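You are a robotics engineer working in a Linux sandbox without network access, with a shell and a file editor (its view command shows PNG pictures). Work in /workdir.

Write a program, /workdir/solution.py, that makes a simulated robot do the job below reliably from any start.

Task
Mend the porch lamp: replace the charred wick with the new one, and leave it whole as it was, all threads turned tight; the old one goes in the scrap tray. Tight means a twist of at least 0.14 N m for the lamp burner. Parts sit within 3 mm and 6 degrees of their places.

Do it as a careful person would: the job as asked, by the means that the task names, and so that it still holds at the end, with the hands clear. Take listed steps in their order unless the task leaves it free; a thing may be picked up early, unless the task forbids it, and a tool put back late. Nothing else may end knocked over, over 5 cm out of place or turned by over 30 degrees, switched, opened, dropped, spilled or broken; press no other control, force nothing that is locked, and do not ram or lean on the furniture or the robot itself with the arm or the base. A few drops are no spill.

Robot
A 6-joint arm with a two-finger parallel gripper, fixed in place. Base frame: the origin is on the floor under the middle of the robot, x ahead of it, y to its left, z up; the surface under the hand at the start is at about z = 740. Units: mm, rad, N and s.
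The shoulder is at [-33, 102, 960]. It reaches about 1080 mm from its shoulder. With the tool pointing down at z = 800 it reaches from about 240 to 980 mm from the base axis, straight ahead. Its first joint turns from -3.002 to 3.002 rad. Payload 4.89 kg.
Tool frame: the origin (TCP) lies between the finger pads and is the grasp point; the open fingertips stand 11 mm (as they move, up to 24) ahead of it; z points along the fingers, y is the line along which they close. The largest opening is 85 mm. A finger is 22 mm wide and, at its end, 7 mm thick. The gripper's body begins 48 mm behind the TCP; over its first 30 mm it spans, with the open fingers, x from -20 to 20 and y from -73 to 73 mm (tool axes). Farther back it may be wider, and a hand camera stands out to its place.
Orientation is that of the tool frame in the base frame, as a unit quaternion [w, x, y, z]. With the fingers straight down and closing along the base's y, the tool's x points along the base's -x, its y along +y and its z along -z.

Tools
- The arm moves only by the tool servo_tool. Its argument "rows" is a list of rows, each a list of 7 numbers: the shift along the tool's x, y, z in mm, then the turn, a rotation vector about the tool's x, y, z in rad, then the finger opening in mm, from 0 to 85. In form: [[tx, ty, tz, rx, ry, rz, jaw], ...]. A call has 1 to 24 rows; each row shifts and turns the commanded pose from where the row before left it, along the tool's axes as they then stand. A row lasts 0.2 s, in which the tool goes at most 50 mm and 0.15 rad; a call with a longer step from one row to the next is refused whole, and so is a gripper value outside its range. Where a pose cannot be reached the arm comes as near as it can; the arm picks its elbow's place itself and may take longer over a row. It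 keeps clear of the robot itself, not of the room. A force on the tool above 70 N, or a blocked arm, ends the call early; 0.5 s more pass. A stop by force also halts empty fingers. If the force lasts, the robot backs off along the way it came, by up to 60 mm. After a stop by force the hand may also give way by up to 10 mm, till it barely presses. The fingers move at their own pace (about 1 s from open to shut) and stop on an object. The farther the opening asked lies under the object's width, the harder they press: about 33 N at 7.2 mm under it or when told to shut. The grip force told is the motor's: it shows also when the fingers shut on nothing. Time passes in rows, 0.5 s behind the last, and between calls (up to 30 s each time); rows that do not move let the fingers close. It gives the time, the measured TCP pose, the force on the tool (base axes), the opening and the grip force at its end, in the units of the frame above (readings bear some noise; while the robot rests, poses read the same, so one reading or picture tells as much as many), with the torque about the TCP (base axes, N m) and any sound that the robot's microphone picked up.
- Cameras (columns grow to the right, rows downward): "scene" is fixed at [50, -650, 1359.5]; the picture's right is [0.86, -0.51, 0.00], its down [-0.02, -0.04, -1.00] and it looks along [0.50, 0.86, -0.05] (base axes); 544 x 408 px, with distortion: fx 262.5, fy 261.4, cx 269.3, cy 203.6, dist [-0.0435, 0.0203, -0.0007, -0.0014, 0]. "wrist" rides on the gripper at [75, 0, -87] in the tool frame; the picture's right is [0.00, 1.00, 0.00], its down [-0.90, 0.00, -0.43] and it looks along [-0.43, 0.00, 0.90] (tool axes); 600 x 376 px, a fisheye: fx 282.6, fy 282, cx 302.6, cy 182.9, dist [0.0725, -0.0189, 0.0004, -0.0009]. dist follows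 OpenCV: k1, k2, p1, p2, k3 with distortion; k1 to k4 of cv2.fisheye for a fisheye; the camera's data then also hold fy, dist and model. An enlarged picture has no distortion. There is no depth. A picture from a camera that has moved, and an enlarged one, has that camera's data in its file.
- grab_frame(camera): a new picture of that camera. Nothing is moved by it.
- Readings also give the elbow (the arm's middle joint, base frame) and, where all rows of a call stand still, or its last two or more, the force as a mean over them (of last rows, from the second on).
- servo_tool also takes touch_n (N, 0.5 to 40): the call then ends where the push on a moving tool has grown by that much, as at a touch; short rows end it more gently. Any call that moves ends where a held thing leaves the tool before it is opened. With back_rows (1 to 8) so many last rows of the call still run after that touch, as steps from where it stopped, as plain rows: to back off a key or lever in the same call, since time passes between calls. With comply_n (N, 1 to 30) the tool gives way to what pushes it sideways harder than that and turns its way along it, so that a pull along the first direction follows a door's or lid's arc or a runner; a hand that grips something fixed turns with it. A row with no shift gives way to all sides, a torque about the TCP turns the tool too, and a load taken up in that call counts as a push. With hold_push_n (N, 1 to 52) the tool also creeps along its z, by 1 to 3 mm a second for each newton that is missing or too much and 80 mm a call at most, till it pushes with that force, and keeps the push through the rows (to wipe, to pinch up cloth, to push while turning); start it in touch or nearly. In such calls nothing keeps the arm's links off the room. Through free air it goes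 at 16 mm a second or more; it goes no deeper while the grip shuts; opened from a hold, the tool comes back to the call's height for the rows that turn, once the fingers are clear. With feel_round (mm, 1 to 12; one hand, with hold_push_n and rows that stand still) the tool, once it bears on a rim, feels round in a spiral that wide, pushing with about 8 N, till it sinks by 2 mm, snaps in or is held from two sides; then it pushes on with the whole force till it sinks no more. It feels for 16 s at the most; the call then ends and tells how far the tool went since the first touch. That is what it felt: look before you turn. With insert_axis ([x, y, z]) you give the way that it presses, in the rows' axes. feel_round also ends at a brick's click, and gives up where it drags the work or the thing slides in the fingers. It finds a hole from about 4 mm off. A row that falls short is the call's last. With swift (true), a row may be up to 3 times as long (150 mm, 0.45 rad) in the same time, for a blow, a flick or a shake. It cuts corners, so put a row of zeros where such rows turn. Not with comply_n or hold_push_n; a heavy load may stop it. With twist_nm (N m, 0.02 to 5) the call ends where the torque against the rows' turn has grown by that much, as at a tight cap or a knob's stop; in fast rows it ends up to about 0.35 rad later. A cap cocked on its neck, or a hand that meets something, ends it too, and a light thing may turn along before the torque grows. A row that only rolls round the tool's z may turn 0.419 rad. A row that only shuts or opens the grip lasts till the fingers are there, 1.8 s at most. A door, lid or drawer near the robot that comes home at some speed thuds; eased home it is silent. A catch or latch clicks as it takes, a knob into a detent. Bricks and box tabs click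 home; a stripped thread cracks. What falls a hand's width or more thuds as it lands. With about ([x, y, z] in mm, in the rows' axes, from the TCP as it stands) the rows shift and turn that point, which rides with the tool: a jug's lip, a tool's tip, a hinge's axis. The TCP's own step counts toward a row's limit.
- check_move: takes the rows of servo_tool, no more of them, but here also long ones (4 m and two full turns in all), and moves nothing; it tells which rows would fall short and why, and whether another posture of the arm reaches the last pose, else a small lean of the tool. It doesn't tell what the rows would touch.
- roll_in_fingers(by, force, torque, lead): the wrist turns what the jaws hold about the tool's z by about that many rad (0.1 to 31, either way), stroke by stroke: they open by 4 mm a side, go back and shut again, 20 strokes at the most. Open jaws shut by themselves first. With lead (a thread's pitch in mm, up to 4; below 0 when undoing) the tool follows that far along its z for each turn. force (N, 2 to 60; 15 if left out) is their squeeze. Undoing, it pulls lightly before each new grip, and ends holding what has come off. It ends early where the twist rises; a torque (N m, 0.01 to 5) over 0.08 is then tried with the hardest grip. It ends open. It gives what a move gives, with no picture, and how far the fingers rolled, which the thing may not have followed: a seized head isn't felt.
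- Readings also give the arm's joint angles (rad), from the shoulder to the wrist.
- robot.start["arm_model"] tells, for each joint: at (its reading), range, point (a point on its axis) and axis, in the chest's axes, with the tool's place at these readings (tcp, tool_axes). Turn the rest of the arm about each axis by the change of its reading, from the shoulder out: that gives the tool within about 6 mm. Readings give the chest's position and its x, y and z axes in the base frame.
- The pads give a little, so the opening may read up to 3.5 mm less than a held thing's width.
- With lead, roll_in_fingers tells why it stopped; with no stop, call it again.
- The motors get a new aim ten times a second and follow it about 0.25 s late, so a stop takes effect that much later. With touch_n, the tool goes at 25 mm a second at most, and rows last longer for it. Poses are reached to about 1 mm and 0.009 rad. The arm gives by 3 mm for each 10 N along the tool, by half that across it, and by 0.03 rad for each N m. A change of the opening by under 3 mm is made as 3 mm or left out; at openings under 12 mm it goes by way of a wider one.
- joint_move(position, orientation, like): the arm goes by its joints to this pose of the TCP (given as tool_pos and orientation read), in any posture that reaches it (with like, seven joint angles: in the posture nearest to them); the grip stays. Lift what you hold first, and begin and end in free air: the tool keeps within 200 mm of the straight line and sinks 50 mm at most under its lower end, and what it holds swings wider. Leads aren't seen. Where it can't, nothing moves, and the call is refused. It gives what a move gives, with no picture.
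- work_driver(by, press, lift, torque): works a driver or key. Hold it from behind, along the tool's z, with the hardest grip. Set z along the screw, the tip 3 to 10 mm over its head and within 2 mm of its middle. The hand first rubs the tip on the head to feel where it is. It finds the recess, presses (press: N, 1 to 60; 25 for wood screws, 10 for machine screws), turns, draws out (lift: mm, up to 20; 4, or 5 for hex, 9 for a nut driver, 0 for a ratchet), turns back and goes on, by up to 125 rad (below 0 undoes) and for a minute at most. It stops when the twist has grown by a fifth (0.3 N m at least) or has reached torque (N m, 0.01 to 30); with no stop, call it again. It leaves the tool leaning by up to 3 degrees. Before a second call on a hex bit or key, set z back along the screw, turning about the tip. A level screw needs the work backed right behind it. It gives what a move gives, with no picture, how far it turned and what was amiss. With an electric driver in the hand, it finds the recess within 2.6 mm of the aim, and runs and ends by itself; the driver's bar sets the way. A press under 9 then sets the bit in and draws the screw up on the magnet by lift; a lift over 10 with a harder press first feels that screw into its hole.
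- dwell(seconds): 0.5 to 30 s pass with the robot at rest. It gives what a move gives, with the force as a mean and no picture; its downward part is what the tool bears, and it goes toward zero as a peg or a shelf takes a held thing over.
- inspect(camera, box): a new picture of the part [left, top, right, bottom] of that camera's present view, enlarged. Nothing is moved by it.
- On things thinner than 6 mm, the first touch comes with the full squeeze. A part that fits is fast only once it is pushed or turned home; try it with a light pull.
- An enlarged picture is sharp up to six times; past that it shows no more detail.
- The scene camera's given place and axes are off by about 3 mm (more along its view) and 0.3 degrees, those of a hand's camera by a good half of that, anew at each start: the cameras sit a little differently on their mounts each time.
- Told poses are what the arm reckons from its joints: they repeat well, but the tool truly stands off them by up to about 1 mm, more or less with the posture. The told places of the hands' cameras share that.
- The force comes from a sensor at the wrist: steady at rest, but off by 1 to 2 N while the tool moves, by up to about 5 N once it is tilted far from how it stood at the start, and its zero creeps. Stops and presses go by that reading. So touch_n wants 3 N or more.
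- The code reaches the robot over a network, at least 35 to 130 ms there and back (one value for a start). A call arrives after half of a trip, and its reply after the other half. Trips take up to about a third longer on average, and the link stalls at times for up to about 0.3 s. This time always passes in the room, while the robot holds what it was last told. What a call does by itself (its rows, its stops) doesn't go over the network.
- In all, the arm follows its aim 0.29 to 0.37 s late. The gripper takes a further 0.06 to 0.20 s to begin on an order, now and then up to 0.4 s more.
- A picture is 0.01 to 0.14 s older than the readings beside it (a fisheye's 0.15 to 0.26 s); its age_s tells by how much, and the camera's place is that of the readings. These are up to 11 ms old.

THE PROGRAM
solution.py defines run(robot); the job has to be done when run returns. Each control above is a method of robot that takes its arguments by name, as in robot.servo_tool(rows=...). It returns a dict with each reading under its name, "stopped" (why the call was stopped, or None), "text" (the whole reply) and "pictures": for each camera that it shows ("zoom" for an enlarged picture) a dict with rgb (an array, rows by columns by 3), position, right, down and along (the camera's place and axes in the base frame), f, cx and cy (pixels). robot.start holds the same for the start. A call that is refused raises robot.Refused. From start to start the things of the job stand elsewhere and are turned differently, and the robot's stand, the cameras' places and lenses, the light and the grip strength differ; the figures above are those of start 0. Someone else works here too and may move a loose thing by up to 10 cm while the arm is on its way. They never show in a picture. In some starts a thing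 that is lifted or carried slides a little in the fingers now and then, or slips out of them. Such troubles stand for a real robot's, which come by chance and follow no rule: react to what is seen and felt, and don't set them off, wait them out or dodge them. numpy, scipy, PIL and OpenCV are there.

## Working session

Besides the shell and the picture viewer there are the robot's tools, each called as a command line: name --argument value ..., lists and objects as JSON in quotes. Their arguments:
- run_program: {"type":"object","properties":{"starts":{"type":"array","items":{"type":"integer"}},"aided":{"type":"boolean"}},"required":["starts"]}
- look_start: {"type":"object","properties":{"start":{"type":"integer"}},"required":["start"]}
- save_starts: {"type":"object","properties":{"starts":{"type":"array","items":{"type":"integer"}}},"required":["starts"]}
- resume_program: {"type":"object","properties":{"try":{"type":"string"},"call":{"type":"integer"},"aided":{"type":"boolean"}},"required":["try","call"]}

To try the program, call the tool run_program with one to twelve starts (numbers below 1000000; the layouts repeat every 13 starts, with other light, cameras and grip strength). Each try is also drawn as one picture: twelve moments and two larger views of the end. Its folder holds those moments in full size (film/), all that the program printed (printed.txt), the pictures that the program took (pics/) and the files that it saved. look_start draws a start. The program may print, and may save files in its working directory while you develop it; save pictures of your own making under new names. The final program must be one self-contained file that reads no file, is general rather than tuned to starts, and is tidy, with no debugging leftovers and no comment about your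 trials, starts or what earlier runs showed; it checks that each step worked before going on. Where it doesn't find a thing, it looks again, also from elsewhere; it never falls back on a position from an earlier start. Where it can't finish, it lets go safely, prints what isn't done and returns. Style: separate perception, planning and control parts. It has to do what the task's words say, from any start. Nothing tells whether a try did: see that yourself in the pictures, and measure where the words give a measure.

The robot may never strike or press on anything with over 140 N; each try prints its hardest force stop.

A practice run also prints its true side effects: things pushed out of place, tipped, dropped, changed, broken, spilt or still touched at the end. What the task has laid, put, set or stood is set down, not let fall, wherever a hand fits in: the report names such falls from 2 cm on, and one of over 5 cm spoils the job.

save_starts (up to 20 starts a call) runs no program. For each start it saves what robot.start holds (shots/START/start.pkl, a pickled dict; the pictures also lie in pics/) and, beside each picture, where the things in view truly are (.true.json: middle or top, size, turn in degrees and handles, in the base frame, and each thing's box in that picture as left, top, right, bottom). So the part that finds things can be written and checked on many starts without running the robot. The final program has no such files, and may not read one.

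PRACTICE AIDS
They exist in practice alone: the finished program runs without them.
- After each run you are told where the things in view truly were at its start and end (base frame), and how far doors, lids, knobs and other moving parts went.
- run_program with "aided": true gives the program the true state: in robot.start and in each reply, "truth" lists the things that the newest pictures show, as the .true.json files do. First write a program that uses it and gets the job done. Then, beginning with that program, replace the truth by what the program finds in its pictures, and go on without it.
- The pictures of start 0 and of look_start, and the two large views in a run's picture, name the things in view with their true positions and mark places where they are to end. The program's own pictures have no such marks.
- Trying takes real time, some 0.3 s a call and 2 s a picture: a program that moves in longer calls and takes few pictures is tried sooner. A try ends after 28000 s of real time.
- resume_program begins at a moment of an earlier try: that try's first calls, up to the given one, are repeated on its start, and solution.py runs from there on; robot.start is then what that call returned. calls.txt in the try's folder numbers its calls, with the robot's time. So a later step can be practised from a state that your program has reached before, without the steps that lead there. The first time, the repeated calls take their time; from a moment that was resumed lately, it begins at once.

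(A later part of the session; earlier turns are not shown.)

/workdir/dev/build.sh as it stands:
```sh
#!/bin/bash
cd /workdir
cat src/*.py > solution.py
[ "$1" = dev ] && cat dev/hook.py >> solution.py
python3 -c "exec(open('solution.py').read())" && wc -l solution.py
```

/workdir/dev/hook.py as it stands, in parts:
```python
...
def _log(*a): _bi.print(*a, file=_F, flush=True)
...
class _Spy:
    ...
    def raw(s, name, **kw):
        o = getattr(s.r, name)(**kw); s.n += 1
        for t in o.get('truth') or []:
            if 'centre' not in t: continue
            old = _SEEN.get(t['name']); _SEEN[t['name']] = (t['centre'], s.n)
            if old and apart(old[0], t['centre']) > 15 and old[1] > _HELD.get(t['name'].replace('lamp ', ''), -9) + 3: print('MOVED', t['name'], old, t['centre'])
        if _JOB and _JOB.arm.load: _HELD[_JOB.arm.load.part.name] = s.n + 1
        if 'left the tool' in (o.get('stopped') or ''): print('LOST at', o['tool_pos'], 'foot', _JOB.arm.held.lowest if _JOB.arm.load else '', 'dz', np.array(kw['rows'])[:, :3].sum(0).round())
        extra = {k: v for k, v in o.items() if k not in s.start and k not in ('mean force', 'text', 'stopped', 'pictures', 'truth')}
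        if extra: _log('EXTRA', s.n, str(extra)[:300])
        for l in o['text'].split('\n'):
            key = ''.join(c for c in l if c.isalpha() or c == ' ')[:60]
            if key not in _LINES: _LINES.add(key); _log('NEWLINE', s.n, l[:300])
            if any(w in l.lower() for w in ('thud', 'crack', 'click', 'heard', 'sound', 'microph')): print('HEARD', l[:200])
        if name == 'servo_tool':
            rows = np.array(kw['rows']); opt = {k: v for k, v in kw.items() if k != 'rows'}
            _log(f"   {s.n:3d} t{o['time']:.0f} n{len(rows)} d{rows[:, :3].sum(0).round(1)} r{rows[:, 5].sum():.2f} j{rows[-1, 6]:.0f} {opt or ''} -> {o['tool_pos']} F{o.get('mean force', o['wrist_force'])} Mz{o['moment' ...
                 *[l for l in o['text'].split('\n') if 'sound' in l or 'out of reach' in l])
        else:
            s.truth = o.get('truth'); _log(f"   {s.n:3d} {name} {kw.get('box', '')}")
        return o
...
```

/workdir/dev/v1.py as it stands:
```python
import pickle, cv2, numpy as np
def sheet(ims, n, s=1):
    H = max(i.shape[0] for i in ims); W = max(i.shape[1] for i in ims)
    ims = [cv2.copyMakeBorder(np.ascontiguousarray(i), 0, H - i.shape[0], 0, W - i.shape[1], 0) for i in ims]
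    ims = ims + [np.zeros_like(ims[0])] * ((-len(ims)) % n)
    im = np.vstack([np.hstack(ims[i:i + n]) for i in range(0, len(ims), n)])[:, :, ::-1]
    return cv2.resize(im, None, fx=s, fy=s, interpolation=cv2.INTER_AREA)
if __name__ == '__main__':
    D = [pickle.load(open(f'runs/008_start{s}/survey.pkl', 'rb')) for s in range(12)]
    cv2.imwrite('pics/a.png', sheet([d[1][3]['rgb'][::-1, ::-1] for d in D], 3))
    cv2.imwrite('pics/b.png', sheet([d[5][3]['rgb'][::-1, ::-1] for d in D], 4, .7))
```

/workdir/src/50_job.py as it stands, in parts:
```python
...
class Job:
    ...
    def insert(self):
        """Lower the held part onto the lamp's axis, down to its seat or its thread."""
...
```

run_program --starts '[232]' --aided true

```text
start 232: the program ran to its end; ended at 624 s after 371 calls; force stops 0; side effects: none; picture: runs/031_start232/film.png
truly, at the start (base frame, mm): lamp font middle [460.0, 626.0, 798.0], turned -49.0 degrees; new wick middle [346.0, 661.0, 770.0], turned -174.0 degrees; glass chimney middle [460.0, 626.0, 920.0], turned -49.0 degrees; enamel shade middle [460.0, 626.0, 916.0], turned -49.0 degrees; lamp burner middle [460.0, 626.0, 841.0], turned -49.0 degrees; scrap tray inside top [741.0, 345.0, 744.0], turned -77.0 degrees
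truly, at the end (base frame, mm): lamp font middle [460.0, 625.0, 798.0], turned -50.0 degrees; flame spreader middle [460.0, 625.0, 858.0], turned -49.0 degrees; glass chimney middle [461.0, 624.0, 920.0], turned -50.0 degrees; enamel shade middle [461.0, 624.0, 916.0], turned -59.0 degrees; lamp burner middle [460.0, 625.0, 841.0], turned -71.0 degrees; charred wick middle [744.0, 346.0, 765.0], turned -79.0 degrees; scrap tray inside top [741.0, 345.0, 744.0], turned -77.0 degrees
[36] FLY enamel shade 0.6 foot 996.6047942192652
[37] HEARD heard: thud
[39] Setback: the enamel shade slipped out of the fingers.
[348] SLIDE? enamel shade tool [-2.54 -1.3  54.27] moved [-0.16  1.41  0.47] swing 0.041 sup 0.90
[371] The lamp is mended.
```

```bash
cd /workdir && grep "EXTRA\|NEWLINE" runs/031_start232/log.txt | cut -c1-220 | awk '!s[$1 substr($3,1,12)]++' | head -40; awk '/^# tighten/{f=1} /^# put_on flame/{f=0} f' runs/031_start232/log.txt | grep " n1 " | grep -o "Mz[-0-9.]*" | tr '\n' ' '
```

```text
EXTRA 1 {"joints allow a turn about the tool's z of": [3.316, -2.618]}
NEWLINE 1 time: 3.3
NEWLINE 1 tool_pos: [118.0, 491.8, 1195.3]
NEWLINE 1 orientation: [0.112, -0.657, 0.739, 0.101]
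NEWLINE 1 wrist_force: [-1.7, -0.8, -0.3]
NEWLINE 1 moment: [0.14, -0.23, -0.06]
NEWLINE 1 finger_gap: 85.2
NEWLINE 1 gripper_force: 0.0
NEWLINE 1 joint angles: [1.129, -0.204, 0.0, 1.719, 1.801, 1.475, -0.309]
NEWLINE 1 elbow: [16.9, -75.0, 1375.9]
NEWLINE 1 joints allow a turn about the tool's z of: [3.316, -2.618]
NEWLINE 1 chest position: [-0.1, 0.1, 960.1]
NEWLINE 2 mean force: [-1.51, -0.93, -0.17]
EXTRA 3 {'taken': ''}
NEWLINE 3 taken
EXTRA 5 {'3.16 times; it has an f, cx and cy of its own': ''}
NEWLINE 5 3.16 times; it has an f, cx and cy of its own
EXTRA 8 {'2.06 times; it has an f, cx and cy of its own': ''}
EXTRA 11 {'2.48 times; it has an f, cx and cy of its own': ''}
EXTRA 15 {'2.46 times; it has an f, cx and cy of its own': ''}
EXTRA 26 {'6.20 times; it has an f, cx and cy of its own': ''}
EXTRA 36 {'1.54 times; it has an f, cx and cy of its own': ''}
NEWLINE 37 heard: thud
EXTRA 42 {'1.94 times; it has an f, cx and cy of its own': ''}
EXTRA 44 {'1.46 times; it has an f, cx and cy of its own': ''}
EXTRA 47 {'1.96 times; it has an f, cx and cy of its own': ''}
EXTRA 51 {'2.97 times; it has an f, cx and cy of its own': ''}
EXTRA 58 {'2.32 times; it has an f, cx and cy of its own': ''}
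NEWLINE 66 stopped in row 7: the force on the tool changed by as much as was asked; the commanded pose now lies on the row's line, as far along as the tool got
EXTRA 74 {'4.58 times; it has an f, cx and cy of its own': ''}
EXTRA 80 {'3.99 times; it has an f, cx and cy of its own': ''}
EXTRA 84 {'4.01 times; it has an f, cx and cy of its own': ''}
EXTRA 96 {'3.62 times; it has an f, cx and cy of its own': ''}
EXTRA 145 {'2.82 times; it has an f, cx and cy of its own': ''}
EXTRA 151 {'2.84 times; it has an f, cx and cy of its own': ''}
EXTRA 159 {'3.60 times; it has an f, cx and cy of its own': ''}
EXTRA 163 {'4.51 times; it has an f, cx and cy of its own': ''}
EXTRA 169 {'3.63 times; it has an f, cx and cy of its own': ''}
EXTRA 184 {'4.50 times; it has an f, cx and cy of its own': ''}
EXTRA 191 {'6.15 times; it has an f, cx and cy of its own': ''}
Mz0.23 Mz0.24 Mz0.23 Mz0.25 Mz0.63 
```

```bash
cd /workdir && python3 - <<'EOF'
p='dev/hook.py'; s=open(p).read()
a=s.index("        extra = {k: v"); b=s.index("        for l in o['text']")
s=s[:a]+s[b:]
s=s.replace('''            key = ''.join(c for c in l if c.isalpha() or c == ' ')[:60]
            if key not in _LINES: _LINES.add(key); _log('NEWLINE', s.n, l[:300])
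''','')
open(p,'w').write(s)
EOF
sh dev/build.sh dev
```

```text
1680 solution.py
```

run_program --starts '[240,241,242,243,244,245,246,247,248,249,250,251]' --aided true

```text
start 240: the program ran to its end; ended at 662 s after 381 calls; force stops 0; side effects: none; picture: runs/032_start240/film.png
truly, at the start (base frame, mm): lamp font middle [564.0, 606.0, 798.0], turned -59.0 degrees; new wick middle [341.0, 808.0, 770.0], turned -150.0 degrees; glass chimney middle [564.0, 606.0, 920.0], turned -59.0 degrees; enamel shade middle [564.0, 606.0, 916.0], turned -59.0 degrees; lamp burner middle [564.0, 606.0, 841.0], turned -59.0 degrees; scrap tray inside top [790.0, 467.0, 744.0], turned -53.0 degrees
truly, at the end (base frame, mm): lamp font middle [564.0, 606.0, 798.0], turned -59.0 degrees; flame spreader middle [564.0, 607.0, 858.0], turned -59.0 degrees; glass chimney middle [564.0, 607.0, 920.0], turned -58.0 degrees; enamel shade middle [564.0, 607.0, 915.0], turned -63.0 degrees; lamp burner middle [564.0, 606.0, 841.0], turned -77.0 degrees; charred wick middle [792.0, 469.0, 765.0], turned -76.0 degrees; scrap tray inside top [790.0, 467.0, 744.0], turned -53.0 degrees
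[152] SLIDE? burner tool [-0.15  0.02 47.92] moved [ 0.36 -0.03  5.34] swing 0.006 sup 0.96
[242] SLIDE? burner tool [ 1.14  0.07 45.29] moved [0.46 0.23 3.51] swing 0.005 sup 0.97
[381] The lamp is mended.

start 241: the program ran to its end; ended at 653 s after 378 calls; force stops 0; side effects: none; picture: runs/032_start241/film.png
truly, at the start (base frame, mm): lamp font middle [529.0, 579.0, 798.0], turned -51.0 degrees; new wick middle [372.0, 847.0, 770.0], turned -66.0 degrees; glass chimney middle [529.0, 579.0, 920.0], turned -51.0 degrees; enamel shade middle [529.0, 579.0, 916.0], turned -51.0 degrees; lamp burner middle [529.0, 579.0, 841.0], turned -51.0 degrees; scrap tray inside top [774.0, 478.0, 744.0], turned -15.0 degrees
truly, at the end (base frame, mm): lamp font middle [529.0, 579.0, 798.0], turned -51.0 degrees; flame spreader middle [529.0, 578.0, 858.0], turned -50.0 degrees; glass chimney middle [530.0, 579.0, 920.0], turned -51.0 degrees; enamel shade middle [530.0, 579.0, 916.0], turned -50.0 degrees; lamp burner middle [529.0, 579.0, 841.0], turned -71.0 degrees; charred wick middle [776.0, 479.0, 765.0], turned -68.0 degrees; scrap tray inside top [774.0, 478.0, 744.0], turned -15.0 degrees
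[378] The lamp is mended.

start 242: the program ran to its end; ended at 678 s after 386 calls; force stops 0; side effects: none; picture: runs/032_start242/film.png
truly, at the start (base frame, mm): lamp font middle [650.0, 555.0, 798.0], turned -42.0 degrees; new wick middle [529.0, 758.0, 761.0], turned -20.0 degrees; glass chimney middle [650.0, 555.0, 920.0], turned -42.0 degrees; enamel shade middle [650.0, 555.0, 916.0], turned -42.0 degrees; lamp burner middle [650.0, 555.0, 841.0], turned -42.0 degrees; scrap tray inside top [812.0, 424.0, 744.0], turned -43.0 degrees
truly, at the end (base frame, mm): lamp font middle [650.0, 554.0, 798.0], turned -42.0 degrees; flame spreader middle [650.0, 555.0, 858.0], turned -41.0 degrees; glass chimney middle [651.0, 555.0, 920.0], turned -42.0 degrees; enamel shade middle [651.0, 555.0, 916.0], turned -42.0 degrees; lamp burner middle [650.0, 554.0, 841.0], turned -61.0 degrees; charred wick middle [816.0, 426.0, 765.0], turned -56.0 degrees; scrap tray inside top [812.0, 424.0, 744.0], turned -43.0 degrees
truly, parts that move: cake box left side turns from 90 (shut) to 0 (open) degrees: 0 at the start, 0 to 0 on the way, 0 at the end
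[322] SLIDE? flame spreader tool [-3.41  0.45 51.87] moved [-2.19  0.4  -0.35] swing 0.071 sup 0.88
[386] The lamp is mended.

start 243: the program ran to its end; ended at 657 s after 388 calls; force stops 0; side effects: none; picture: runs/032_start243/film.png
truly, at the start (base frame, mm): lamp font middle [586.0, 656.0, 798.0], turned -34.0 degrees; new wick middle [498.0, 766.0, 770.0], turned 14.0 degrees; glass chimney middle [586.0, 656.0, 920.0], turned -34.0 degrees; enamel shade middle [586.0, 656.0, 916.0], turned -34.0 degrees; lamp burner middle [586.0, 656.0, 841.0], turned -34.0 degrees; scrap tray inside top [871.0, 432.0, 744.0], turned -57.0 degrees
truly, at the end (base frame, mm): lamp font middle [586.0, 656.0, 798.0], turned -34.0 degrees; flame spreader middle [586.0, 657.0, 858.0], turned -33.0 degrees; glass chimney middle [586.0, 657.0, 920.0], turned -32.0 degrees; enamel shade middle [586.0, 657.0, 915.0], turned -37.0 degrees; lamp burner middle [586.0, 656.0, 841.0], turned -47.0 degrees; charred wick middle [874.0, 434.0, 765.0], turned -58.0 degrees; scrap tray inside top [871.0, 432.0, 744.0], turned -57.0 degrees
truly, parts that move: cake box left side turns from 90 (shut) to 0 (open) degrees: 0 at the start, 0 to 0 on the way, 0 at the end
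[388] The lamp is mended.

start 244: the program ran to its end; ended at 680 s after 370 calls; force stops 0; side effects: none; picture: runs/032_start244/film.png
truly, at the start (base frame, mm): lamp font middle [615.0, 607.0, 798.0], turned -25.0 degrees; new wick middle [417.0, 811.0, 770.0], turned 22.0 degrees; glass chimney middle [615.0, 607.0, 920.0], turned -25.0 degrees; enamel shade middle [615.0, 607.0, 916.0], turned -25.0 degrees; lamp burner middle [615.0, 607.0, 841.0], turned -25.0 degrees; charred wick middle [615.0, 607.0, 839.0], turned -25.0 degrees; scrap tray inside top [822.0, 383.0, 744.0], turned -46.0 degrees
truly, at the end (base frame, mm): lamp font middle [614.0, 607.0, 798.0], turned -25.0 degrees; flame spreader middle [615.0, 607.0, 858.0], turned -31.0 degrees; glass chimney middle [615.0, 607.0, 920.0], turned -24.0 degrees; enamel shade middle [615.0, 607.0, 915.0], turned -29.0 degrees; lamp burner middle [614.0, 607.0, 841.0], turned -44.0 degrees; charred wick middle [825.0, 384.0, 765.0], turned -46.0 degrees; scrap tray inside top [822.0, 383.0, 744.0], turned -46.0 degrees
[370] The lamp is mended.

start 245: the program ran to its end; ended at 676 s after 380 calls; force stops 0; side effects: none; picture: runs/032_start245/film.png
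truly, at the start (base frame, mm): lamp font middle [460.0, 626.0, 798.0], turned -49.0 degrees; new wick middle [346.0, 661.0, 770.0], turned -174.0 degrees; glass chimney middle [460.0, 626.0, 920.0], turned -49.0 degrees; enamel shade middle [460.0, 626.0, 916.0], turned -49.0 degrees; lamp burner middle [460.0, 626.0, 841.0], turned -49.0 degrees; scrap tray inside top [741.0, 345.0, 744.0], turned -77.0 degrees
truly, at the end (base frame, mm): lamp font middle [460.0, 625.0, 798.0], turned -49.0 degrees; flame spreader middle [459.0, 626.0, 858.0], turned -49.0 degrees; glass chimney middle [460.0, 626.0, 920.0], turned -49.0 degrees; enamel shade middle [460.0, 626.0, 916.0], turned -48.0 degrees; lamp burner middle [460.0, 625.0, 841.0], turned -69.0 degrees; charred wick middle [744.0, 346.0, 765.0], turned -77.0 degrees; scrap tray inside top [741.0, 345.0, 744.0], turned -77.0 degrees
[380] The lamp is mended.

start 246: the program ran to its end; ended at 702 s after 417 calls; force stops 0; side effects: none; picture: runs/032_start246/film.png
truly, at the start (base frame, mm): lamp font middle [595.0, 608.0, 798.0], turned -70.0 degrees; new wick middle [266.0, 759.0, 751.0], turned -40.0 degrees; glass chimney middle [595.0, 608.0, 920.0], turned -70.0 degrees; enamel shade middle [595.0, 608.0, 916.0], turned -70.0 degrees; lamp burner middle [595.0, 608.0, 841.0], turned -70.0 degrees; scrap tray inside top [730.0, 409.0, 744.0], turned -34.0 degrees
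truly, at the end (base frame, mm): lamp font middle [595.0, 608.0, 798.0], turned -70.0 degrees; flame spreader middle [595.0, 607.0, 858.0], turned -69.0 degrees; glass chimney middle [596.0, 607.0, 920.0], turned -70.0 degrees; enamel shade middle [596.0, 607.0, 916.0], turned -71.0 degrees; lamp burner middle [595.0, 608.0, 841.0], turned -89.0 degrees; charred wick middle [733.0, 411.0, 765.0], turned -87.0 degrees; scrap tray inside top [730.0, 409.0, 744.0], turned -34.0 degrees
[417] The lamp is mended.

start 247: the program ran to its end; ended at 720 s after 415 calls; force stops 0; side effects: none; picture: runs/032_start247/film.png
truly, at the start (base frame, mm): lamp font middle [437.0, 567.0, 798.0], turned 22.0 degrees; new wick middle [407.0, 835.0, 751.0], turned 136.0 degrees; glass chimney middle [437.0, 567.0, 920.0], turned 22.0 degrees; enamel shade middle [437.0, 567.0, 916.0], turned 22.0 degrees; lamp burner middle [437.0, 567.0, 841.0], turned 22.0 degrees; scrap tray inside top [726.0, 400.0, 744.0], turned -50.0 degrees; scrap tray middle [726.0, 400.0, 752.0], turned -50.0 degrees
truly, at the end (base frame, mm): lamp font middle [437.0, 567.0, 798.0], turned 21.0 degrees; flame spreader middle [438.0, 567.0, 858.0], turned 23.0 degrees; glass chimney middle [437.0, 569.0, 920.0], turned 21.0 degrees; enamel shade middle [437.0, 569.0, 916.0], turned 21.0 degrees; lamp burner middle [437.0, 567.0, 841.0], turned 1.0 degrees; charred wick middle [728.0, 401.0, 765.0], turned -5.0 degrees; scrap tray inside top [726.0, 400.0, 744.0], turned -50.0 degrees
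[373] SLIDE? glass chimney tool [  0.67   0.02 125.6 ] moved [ 0.25 -0.59  5.42] swing 0.007 sup 0.86
[415] The lamp is mended.

start 248: the program ran to its end; ended at 653 s after 374 calls; force stops 0; side effects: none; picture: runs/032_start248/film.png
truly, at the start (base frame, mm): lamp font middle [578.0, 670.0, 798.0], turned -39.0 degrees; new wick middle [413.0, 737.0, 770.0], turned 143.0 degrees; glass chimney middle [578.0, 670.0, 920.0], turned -39.0 degrees; enamel shade middle [578.0, 670.0, 916.0], turned -39.0 degrees; lamp burner middle [578.0, 670.0, 841.0], turned -39.0 degrees; charred wick middle [578.0, 670.0, 839.0], turned -39.0 degrees; scrap tray inside top [838.0, 421.0, 744.0], turned -49.0 degrees
truly, at the end (base frame, mm): lamp font middle [578.0, 670.0, 798.0], turned -39.0 degrees; flame spreader middle [578.0, 671.0, 858.0], turned -38.0 degrees; glass chimney middle [579.0, 671.0, 920.0], turned -39.0 degrees; enamel shade middle [579.0, 671.0, 916.0], turned -38.0 degrees; lamp burner middle [578.0, 670.0, 841.0], turned -60.0 degrees; charred wick middle [842.0, 423.0, 765.0], turned -62.0 degrees; scrap tray inside top [838.0, 421.0, 744.0], turned -49.0 degrees
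[374] The lamp is mended.

start 249: the program ran to its end; ended at 653 s after 392 calls; force stops 0; side effects: none; picture: runs/032_start249/film.png
truly, at the start (base frame, mm): lamp font middle [627.0, 632.0, 798.0], turned -31.0 degrees; new wick middle [319.0, 856.0, 761.0], turned -68.0 degrees; glass chimney middle [627.0, 632.0, 920.0], turned -31.0 degrees; enamel shade middle [627.0, 632.0, 916.0], turned -31.0 degrees; lamp burner middle [627.0, 632.0, 841.0], turned -31.0 degrees; scrap tray inside top [785.0, 519.0, 744.0], turned -21.0 degrees
truly, at the end (base frame, mm): lamp font middle [627.0, 632.0, 798.0], turned -31.0 degrees; flame spreader middle [627.0, 631.0, 858.0], turned -31.0 degrees; glass chimney middle [628.0, 632.0, 920.0], turned -25.0 degrees; enamel shade middle [628.0, 632.0, 915.0], turned -30.0 degrees; lamp burner middle [627.0, 632.0, 841.0], turned -43.0 degrees; charred wick middle [787.0, 521.0, 765.0], turned -44.0 degrees; scrap tray inside top [785.0, 519.0, 744.0], turned -21.0 degrees
truly, parts that move: cake box left side turns from 90 (shut) to 0 (open) degrees: 0 at the start, 0 to 0 on the way, 0 at the end
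[68] SLIDE? glass chimney tool [ 21.61   1.04 149.41] moved [ 4.57  0.64 29.22] swing 0.004 sup 0.76
[71] Setback: the glass chimney could not be lifted.
[392] The lamp is mended.

start 250: the program ran to its end; ended at 657 s after 380 calls; force stops 0; side effects: none; picture: runs/032_start250/film.png
truly, at the start (base frame, mm): lamp font middle [664.0, 507.0, 798.0], turned 11.0 degrees; new wick middle [386.0, 732.0, 761.0], turned 93.0 degrees; glass chimney middle [664.0, 507.0, 920.0], turned 11.0 degrees; enamel shade middle [664.0, 507.0, 916.0], turned 11.0 degrees; lamp burner middle [664.0, 507.0, 841.0], turned 11.0 degrees; scrap tray inside top [734.0, 311.0, 744.0], turned -24.0 degrees
truly, at the end (base frame, mm): lamp font middle [664.0, 507.0, 798.0], turned 10.0 degrees; flame spreader middle [663.0, 507.0, 858.0], turned 11.0 degrees; glass chimney middle [665.0, 507.0, 920.0], turned 11.0 degrees; enamel shade middle [665.0, 507.0, 916.0], turned 11.0 degrees; lamp burner middle [664.0, 507.0, 841.0], turned -11.0 degrees; charred wick middle [737.0, 311.0, 765.0], turned -4.0 degrees; scrap tray inside top [734.0, 311.0, 744.0], turned -24.0 degrees
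truly, parts that move: cake box left front ear turns from 90 (shut) to 0 (open) degrees: -0 at the start, -0 to -0 on the way, -0 at the end; cake box left side turns from 90 (shut) to 0 (open) degrees: 0 at the start, 0 to 0 on the way, 0 at the end
[380] The lamp is mended.

start 251: the program ran to its end; ended at 711 s after 410 calls; force stops 0; side effects: none; picture: runs/032_start251/film.png
truly, at the start (base frame, mm): lamp font middle [648.0, 569.0, 798.0], turned -60.0 degrees; new wick middle [418.0, 814.0, 751.0], turned 147.0 degrees; glass chimney middle [648.0, 569.0, 920.0], turned -60.0 degrees; enamel shade middle [648.0, 569.0, 916.0], turned -60.0 degrees; lamp burner middle [648.0, 569.0, 841.0], turned -60.0 degrees; scrap tray inside top [800.0, 381.0, 744.0], turned -47.0 degrees
truly, at the end (base frame, mm): lamp font middle [648.0, 568.0, 798.0], turned -60.0 degrees; flame spreader middle [649.0, 568.0, 858.0], turned -59.0 degrees; glass chimney middle [649.0, 569.0, 920.0], turned -61.0 degrees; enamel shade middle [649.0, 569.0, 916.0], turned -59.0 degrees; lamp burner middle [648.0, 568.0, 841.0], turned -83.0 degrees; charred wick middle [802.0, 381.0, 765.0], turned -76.0 degrees; scrap tray inside top [800.0, 381.0, 744.0], turned -47.0 degrees
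[150] SLIDE? burner tool [-0.55 -0.02 43.42] moved [-1.12  0.01  0.53] swing 0.047 sup 0.96
[410] The lamp is mended.
```

```bash
cd /workdir && for r in runs/032*; do echo -n "$(basename $r): "; awk '/^# tighten/{f=1} /^# put_on flame/{f=0} f' $r/log.txt | grep " n1 " | grep -o "Mz[-0-9.]*" | tr -d 'Mz' | tail -4 | tr '\n' ' '; echo; done; sh dev/build.sh && grep -n -i "truth\|open(\|pickle\|debug\|hook\|trial\|print(" solution.py; awk 'length > 100' solution.py | wc -l; tail -18 solution.py; cp solution.py dev/final_candidate.py
```

```text
032_start240: 0.22 0.22 0.22 0.64 
032_start241: 0.25 0.25 0.23 0.25 
032_start242: 0.26 0.25 0.26 0.31 
032_start243: 0.22 0.25 0.23 0.65 
032_start244: 0.23 0.23 0.23 0.53 
032_start245: 0.25 0.25 0.25 0.46 
032_start246: 0.21 0.22 0.23 0.22 
032_start247: 0.24 0.22 0.22 0.61 
032_start248: 0.25 0.25 0.23 0.36 
032_start249: 0.25 0.24 0.26 0.62 
032_start250: 0.27 0.25 0.26 0.7 
032_start251: 0.24 0.25 0.23 0.37 
1562 solution.py
1534:                print(f"Setback: {setback}.")
1560:        print("Not done: " + "; ".join(step[0] for step in steps) + ".")
1562:        print("The lamp is mended.")
0
        bearing = self.workspace.bearing(self.arm.pos)
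        self.go_above(self.workspace.polar(bearing, 520, TABLE_Z + 400))
        return True


def run(robot):
    job = Job(robot)
    steps = [("find the lamp, the new wick and the scrap tray", job.survey)]
    steps += [(f"take off the {part.name}", job.take_off, part) for part in STACK[::-1]]
    steps += [("put the charred wick in the scrap tray", job.scrap, OLD_WICK)]
    steps += [(f"fit the {part.name}", job.put_on, part) for part in (NEW_WICK, *STACK)]
    while steps and job.persist(*steps[0][1:]):
        steps.pop(0)
    job.persist(job.withdraw)
    if steps:
        print("Not done: " + "; ".join(step[0] for step in steps) + ".")
    else:
        print("The lamp is mended.")
```

run_program --starts '[5001,5002,5003,5004,5005,5006,5007,5008,5009,5010,5011,5012]'

```text
start 5001: the program ran to its end; ended at 661 s after 379 calls; force stops 0; side effects: none; picture: runs/033_start5001/film.png
truly, at the start (base frame, mm): lamp font middle [586.0, 656.0, 798.0], turned -34.0 degrees; new wick middle [498.0, 766.0, 770.0], turned 14.0 degrees; glass chimney middle [586.0, 656.0, 920.0], turned -34.0 degrees; enamel shade middle [586.0, 656.0, 916.0], turned -34.0 degrees; lamp burner middle [586.0, 656.0, 841.0], turned -34.0 degrees; scrap tray inside top [871.0, 432.0, 744.0], turned -57.0 degrees
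truly, at the end (base frame, mm): lamp font middle [587.0, 655.0, 798.0], turned -34.0 degrees; flame spreader middle [587.0, 654.0, 858.0], turned -33.0 degrees; glass chimney middle [586.0, 655.0, 920.0], turned -34.0 degrees; enamel shade middle [586.0, 655.0, 916.0], turned -35.0 degrees; lamp burner middle [587.0, 655.0, 841.0], turned -52.0 degrees; charred wick middle [874.0, 433.0, 765.0], turned -58.0 degrees; scrap tray inside top [871.0, 432.0, 744.0], turned -57.0 degrees
truly, parts that move: cake box left side turns from 90 (shut) to 0 (open) degrees: 0 at the start, 0 to 0 on the way, 0 at the end
The lamp is mended.

start 5002: the program ran to its end; ended at 691 s after 376 calls; force stops 0; side effects: none; picture: runs/033_start5002/film.png
truly, at the start (base frame, mm): lamp font middle [615.0, 607.0, 798.0], turned -25.0 degrees; new wick middle [417.0, 811.0, 770.0], turned 22.0 degrees; glass chimney middle [615.0, 607.0, 920.0], turned -25.0 degrees; enamel shade middle [615.0, 607.0, 916.0], turned -25.0 degrees; lamp burner middle [615.0, 607.0, 841.0], turned -25.0 degrees; charred wick middle [615.0, 607.0, 839.0], turned -25.0 degrees; scrap tray inside top [822.0, 383.0, 744.0], turned -46.0 degrees
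truly, at the end (base frame, mm): lamp font middle [614.0, 606.0, 798.0], turned -25.0 degrees; flame spreader middle [614.0, 606.0, 858.0], turned -25.0 degrees; glass chimney middle [616.0, 606.0, 920.0], turned -24.0 degrees; enamel shade middle [616.0, 606.0, 916.0], turned -25.0 degrees; lamp burner middle [614.0, 606.0, 841.0], turned -44.0 degrees; charred wick middle [826.0, 383.0, 765.0], turned -37.0 degrees; scrap tray inside top [822.0, 383.0, 744.0], turned -46.0 degrees
The lamp is mended.

start 5003: the program ran to its end; ended at 682 s after 397 calls; force stops 0; side effects: none; picture: runs/033_start5003/film.png
truly, at the start (base frame, mm): lamp font middle [460.0, 626.0, 798.0], turned -49.0 degrees; new wick middle [346.0, 661.0, 770.0], turned -174.0 degrees; glass chimney middle [460.0, 626.0, 920.0], turned -49.0 degrees; enamel shade middle [460.0, 626.0, 916.0], turned -49.0 degrees; lamp burner middle [460.0, 626.0, 841.0], turned -49.0 degrees; charred wick middle [460.0, 626.0, 839.0], turned -49.0 degrees; scrap tray inside top [740.0, 346.0, 744.0], turned -77.0 degrees
truly, at the end (base frame, mm): lamp font middle [460.0, 626.0, 798.0], turned -49.0 degrees; flame spreader middle [459.0, 625.0, 858.0], turned -41.0 degrees; glass chimney middle [460.0, 627.0, 920.0], turned -49.0 degrees; enamel shade middle [460.0, 627.0, 915.0], turned -43.0 degrees; lamp burner middle [460.0, 626.0, 841.0], turned -69.0 degrees; charred wick middle [743.0, 347.0, 765.0], turned -78.0 degrees; scrap tray inside top [740.0, 346.0, 744.0], turned -77.0 degrees
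Setback: the flame spreader slipped out of the fingers.
Setback: the enamel shade slipped out of the fingers.
The lamp is mended.

start 5004: the program ran to its end; ended at 719 s after 417 calls; force stops 0; side effects: none; picture: runs/033_start5004/film.png
truly, at the start (base frame, mm): lamp font middle [595.0, 608.0, 798.0], turned -70.0 degrees; new wick middle [266.0, 759.0, 751.0], turned -40.0 degrees; glass chimney middle [595.0, 608.0, 920.0], turned -70.0 degrees; enamel shade middle [595.0, 608.0, 916.0], turned -70.0 degrees; lamp burner middle [595.0, 608.0, 841.0], turned -70.0 degrees; scrap tray inside top [730.0, 409.0, 744.0], turned -34.0 degrees; scrap tray middle [730.0, 409.0, 752.0], turned -34.0 degrees
truly, at the end (base frame, mm): lamp font middle [595.0, 608.0, 798.0], turned -70.0 degrees; flame spreader middle [595.0, 609.0, 858.0], turned -69.0 degrees; glass chimney middle [596.0, 609.0, 920.0], turned -70.0 degrees; enamel shade middle [596.0, 609.0, 916.0], turned -70.0 degrees; lamp burner middle [595.0, 608.0, 841.0], turned -88.0 degrees; charred wick middle [733.0, 411.0, 765.0], turned -87.0 degrees; scrap tray inside top [730.0, 409.0, 744.0], turned -34.0 degrees
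The lamp is mended.

start 5005: the program ran to its end; ended at 753 s after 410 calls; force stops 0; side effects: none; picture: runs/033_start5005/film.png
truly, at the start (base frame, mm): lamp font middle [437.0, 567.0, 798.0], turned 22.0 degrees; new wick middle [407.0, 835.0, 751.0], turned 136.0 degrees; glass chimney middle [437.0, 567.0, 920.0], turned 22.0 degrees; enamel shade middle [437.0, 567.0, 916.0], turned 22.0 degrees; lamp burner middle [437.0, 567.0, 841.0], turned 22.0 degrees; scrap tray inside top [726.0, 400.0, 744.0], turned -50.0 degrees
truly, at the end (base frame, mm): lamp font middle [437.0, 568.0, 798.0], turned 22.0 degrees; flame spreader middle [437.0, 568.0, 858.0], turned 21.0 degrees; glass chimney middle [435.0, 568.0, 920.0], turned 21.0 degrees; enamel shade middle [435.0, 568.0, 916.0], turned 22.0 degrees; lamp burner middle [437.0, 568.0, 841.0], turned 2.0 degrees; charred wick middle [728.0, 400.0, 765.0], turned -13.0 degrees; scrap tray inside top [726.0, 400.0, 744.0], turned -50.0 degrees
The lamp is mended.

start 5006: the program ran to its end; ended at 815 s after 453 calls; force stops 0; side effects: none; picture: runs/033_start5006/film.png
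truly, at the start (base frame, mm): lamp font middle [578.0, 670.0, 798.0], turned -39.0 degrees; new wick middle [413.0, 738.0, 770.0], turned 143.0 degrees; glass chimney middle [578.0, 670.0, 920.0], turned -39.0 degrees; enamel shade middle [578.0, 670.0, 916.0], turned -39.0 degrees; lamp burner middle [578.0, 670.0, 841.0], turned -39.0 degrees; scrap tray inside top [838.0, 422.0, 744.0], turned -49.0 degrees
truly, at the end (base frame, mm): lamp font middle [578.0, 670.0, 798.0], turned -39.0 degrees; flame spreader middle [578.0, 671.0, 858.0], turned -47.0 degrees; glass chimney middle [578.0, 670.0, 920.0], turned -39.0 degrees; enamel shade middle [578.0, 670.0, 916.0], turned -38.0 degrees; lamp burner middle [578.0, 670.0, 841.0], turned 108.0 degrees; charred wick middle [841.0, 423.0, 765.0], turned -63.0 degrees; scrap tray inside top [838.0, 422.0, 744.0], turned -49.0 degrees
Setback: the burner slipped out of the fingers.
Setback: something is in the way of the burner.
Setback: something is in the way of the burner.
Setback: something is in the way of the burner.
The lamp is mended.

start 5007: the program ran to its end; ended at 691 s after 401 calls; force stops 0; side effects: none; picture: runs/033_start5007/film.png
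truly, at the start (base frame, mm): lamp font middle [627.0, 632.0, 798.0], turned -31.0 degrees; new wick middle [319.0, 856.0, 761.0], turned -68.0 degrees; glass chimney middle [627.0, 632.0, 920.0], turned -31.0 degrees; enamel shade middle [627.0, 632.0, 916.0], turned -31.0 degrees; lamp burner middle [627.0, 632.0, 841.0], turned -31.0 degrees; scrap tray inside top [785.0, 519.0, 744.0], turned -21.0 degrees
truly, at the end (base frame, mm): lamp font middle [628.0, 631.0, 798.0], turned -31.0 degrees; flame spreader middle [628.0, 631.0, 858.0], turned -32.0 degrees; glass chimney middle [629.0, 631.0, 920.0], turned -27.0 degrees; enamel shade middle [629.0, 631.0, 915.0], turned -33.0 degrees; lamp burner middle [628.0, 631.0, 841.0], turned -42.0 degrees; charred wick middle [788.0, 521.0, 765.0], turned -43.0 degrees; scrap tray inside top [785.0, 519.0, 744.0], turned -21.0 degrees
truly, parts that move: cake box left side turns from 90 (shut) to 0 (open) degrees: 0 at the start, 0 to 0 on the way, 0 at the end
Setback: the new wick slipped out of the fingers.
The lamp is mended.

start 5008: the program ran to its end; ended at 703 s after 389 calls; force stops 0; side effects: none; picture: runs/033_start5008/film.png
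truly, at the start (base frame, mm): lamp font middle [664.0, 507.0, 798.0], turned 11.0 degrees; new wick middle [386.0, 732.0, 761.0], turned 93.0 degrees; glass chimney middle [664.0, 507.0, 920.0], turned 11.0 degrees; enamel shade middle [664.0, 507.0, 916.0], turned 11.0 degrees; lamp burner middle [664.0, 507.0, 841.0], turned 11.0 degrees; scrap tray inside top [734.0, 311.0, 744.0], turned -24.0 degrees; wick board middle [411.0, 649.0, 751.0], turned -48.0 degrees
truly, at the end (base frame, mm): lamp font middle [665.0, 506.0, 798.0], turned 9.0 degrees; flame spreader middle [665.0, 507.0, 858.0], turned 11.0 degrees; glass chimney middle [666.0, 506.0, 920.0], turned 6.0 degrees; enamel shade middle [666.0, 506.0, 915.0], turned 11.0 degrees; lamp burner middle [665.0, 506.0, 841.0], turned -17.0 degrees; charred wick middle [737.0, 313.0, 765.0], turned -13.0 degrees; scrap tray inside top [734.0, 311.0, 744.0], turned -24.0 degrees
truly, parts that move: left sixth garden window turns from 0 (shut) to 70 (open) degrees: 0 at the start, 0 to 0 on the way, 0 at the end
The lamp is mended.

start 5009: the program ran to its end; ended at 728 s after 407 calls; force stops 0; side effects: none; picture: runs/033_start5009/film.png
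truly, at the start (base frame, mm): lamp font middle [648.0, 569.0, 798.0], turned -60.0 degrees; new wick middle [418.0, 814.0, 751.0], turned 147.0 degrees; glass chimney middle [648.0, 569.0, 920.0], turned -60.0 degrees; enamel shade middle [648.0, 569.0, 916.0], turned -60.0 degrees; lamp burner middle [648.0, 569.0, 841.0], turned -60.0 degrees; scrap tray inside top [800.0, 381.0, 744.0], turned -47.0 degrees
truly, at the end (base frame, mm): lamp font middle [648.0, 568.0, 798.0], turned -61.0 degrees; flame spreader middle [648.0, 567.0, 858.0], turned -58.0 degrees; glass chimney middle [649.0, 569.0, 920.0], turned -60.0 degrees; enamel shade middle [649.0, 569.0, 916.0], turned -60.0 degrees; lamp burner middle [648.0, 568.0, 841.0], turned -84.0 degrees; charred wick middle [803.0, 382.0, 765.0], turned -76.0 degrees; scrap tray inside top [800.0, 381.0, 744.0], turned -47.0 degrees
The lamp is mended.

start 5010: the program ran to its end; ended at 720 s after 427 calls; force stops 0; side effects: none; picture: runs/033_start5010/film.png
truly, at the start (base frame, mm): lamp font middle [543.0, 533.0, 798.0], turned -105.0 degrees; new wick middle [462.0, 736.0, 770.0], turned 33.0 degrees; glass chimney middle [543.0, 533.0, 920.0], turned -105.0 degrees; enamel shade middle [543.0, 533.0, 916.0], turned -105.0 degrees; lamp burner middle [543.0, 533.0, 841.0], turned -105.0 degrees; scrap tray inside top [797.0, 316.0, 744.0], turned -33.0 degrees
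truly, at the end (base frame, mm): lamp font middle [543.0, 533.0, 798.0], turned -105.0 degrees; flame spreader middle [543.0, 532.0, 858.0], turned 96.0 degrees; glass chimney middle [544.0, 533.0, 920.0], turned -106.0 degrees; enamel shade middle [544.0, 533.0, 916.0], turned -107.0 degrees; lamp burner middle [543.0, 533.0, 841.0], turned -131.0 degrees; charred wick middle [800.0, 316.0, 765.0], turned -130.0 degrees; scrap tray inside top [797.0, 316.0, 744.0], turned -33.0 degrees
truly, parts that move: cake box left lid wing turns from 90 (shut) to 0 (open) degrees: 0 at the start, 0 to 0 on the way, 0 at the end
Setback: the flame spreader slipped out of the fingers.
The lamp is mended.

start 5011: the program ran to its end; ended at 631 s after 374 calls; force stops 0; side effects: none; picture: runs/033_start5011/film.png
truly, at the start (base frame, mm): lamp font middle [564.0, 606.0, 798.0], turned -59.0 degrees; new wick middle [341.0, 808.0, 770.0], turned -150.0 degrees; glass chimney middle [564.0, 606.0, 920.0], turned -59.0 degrees; enamel shade middle [564.0, 606.0, 916.0], turned -59.0 degrees; lamp burner middle [564.0, 606.0, 841.0], turned -59.0 degrees; charred wick middle [564.0, 606.0, 839.0], turned -59.0 degrees; scrap tray inside top [790.0, 467.0, 744.0], turned -53.0 degrees
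truly, at the end (base frame, mm): lamp font middle [562.0, 606.0, 798.0], turned -58.0 degrees; flame spreader middle [562.0, 606.0, 858.0], turned -59.0 degrees; glass chimney middle [564.0, 606.0, 920.0], turned -59.0 degrees; enamel shade middle [564.0, 606.0, 916.0], turned -60.0 degrees; lamp burner middle [562.0, 606.0, 841.0], turned -78.0 degrees; charred wick middle [792.0, 469.0, 765.0], turned -73.0 degrees; scrap tray inside top [790.0, 467.0, 744.0], turned -53.0 degrees
truly, parts that move: cake box left front ear turns from 90 (shut) to 0 (open) degrees: -0 at the start, -0 to -0 on the way, -0 at the end
The lamp is mended.

start 5012: the program ran to its end; ended at 654 s after 379 calls; force stops 0; side effects: none; picture: runs/033_start5012/film.png
truly, at the start (base frame, mm): lamp font middle [529.0, 579.0, 798.0], turned -51.0 degrees; new wick middle [372.0, 847.0, 770.0], turned -66.0 degrees; glass chimney middle [529.0, 579.0, 920.0], turned -51.0 degrees; enamel shade middle [529.0, 579.0, 916.0], turned -51.0 degrees; lamp burner middle [529.0, 579.0, 841.0], turned -51.0 degrees; scrap tray inside top [774.0, 478.0, 744.0], turned -15.0 degrees
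truly, at the end (base frame, mm): lamp font middle [530.0, 578.0, 798.0], turned -51.0 degrees; flame spreader middle [529.0, 578.0, 858.0], turned -50.0 degrees; glass chimney middle [529.0, 578.0, 920.0], turned -51.0 degrees; enamel shade middle [529.0, 578.0, 916.0], turned -50.0 degrees; lamp burner middle [530.0, 578.0, 841.0], turned -76.0 degrees; charred wick middle [776.0, 479.0, 765.0], turned -67.0 degrees; scrap tray inside top [774.0, 478.0, 744.0], turned -15.0 degrees
The lamp is mended.
```

```bash
cd /workdir && ls runs/033_start5006/pics | grep png | tr '\n' ' '; cat runs/033_start5006/printed.txt; python3 - <<'EOF'
import sys,glob,cv2,json,numpy as np
sys.path.insert(0,'dev')
from v1 import sheet
fs=sorted(glob.glob('runs/033_start5006/pics/*.png'),key=lambda f:int(f.split('/')[-1].split('_')[0]))
ims=[]
for f in fs[-48:-12]:
    im=cv2.resize(cv2.imread(f)[::-1,::-1],(300,300)); cv2.putText(im,f.split('/')[-1][:-4],(4,16),0,.5,(255,0,255),2); ims.append(im)
cv2.imwrite('pics/c.png',np.vstack([np.hstack(ims[i:i+6]) for i in range(0,36,6)]))
EOF
```

```text
000_scene.png 000_wrist.png 003_wrist.png 006_zoom.png 011_zoom.png 015_zoom.png 020_zoom.png 024_wrist.png 027_wrist.png 031_wrist.png 033_zoom.png 036_zoom.png 039_zoom.png 049_zoom.png 055_zoom.png 066_zoom.png 071_zoom.png 079_zoom.png 084_zoom.png 094_zoom.png 098_zoom.png 106_zoom.png 112_zoom.png 121_zoom.png 127_zoom.png 184_zoom.png 191_zoom.png 193_zoom.png 196_wrist.png 198_zoom.png 201_zoom.png 203_zoom.png 205_zoom.png 207_zoom.png 210_zoom.png 212_zoom.png 215_zoom.png 218_zoom.png 225_zoom.png 228_wrist.png 231_zoom.png 240_zoom.png 243_wrist.png 249_zoom.png 255_zoom.png 260_zoom.png 262_zoom.png 265_zoom.png 274_zoom.png 277_zoom.png 285_zoom.png 292_zoom.png 300_zoom.png 308_zoom.png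 316_zoom.png 325_zoom.png 331_zoom.png 342_zoom.png 348_zoom.png 353_zoom.png 356_zoom.png 359_zoom.png 367_zoom.png 415_zoom.png 421_zoom.png 427_zoom.png 429_zoom.png 432_zoom.png 437_zoom.png 444_zoom.png 449_zoom.png 455_zoom.png 460_zoom.png 462_zoom.png 465_zoom.png 473_zoom.png 478_zoom.png 484_zoom.png 488_zoom.png 490_zoom.png 493_zoom.png 500_zoom.png 506_zoom.png Setback: the burner slipped out of the fingers.
Setback: something is in the way of the burner.
Setback: something is in the way of the burner.
Setback: something is in the way of the burner.
The lamp is mended.
```

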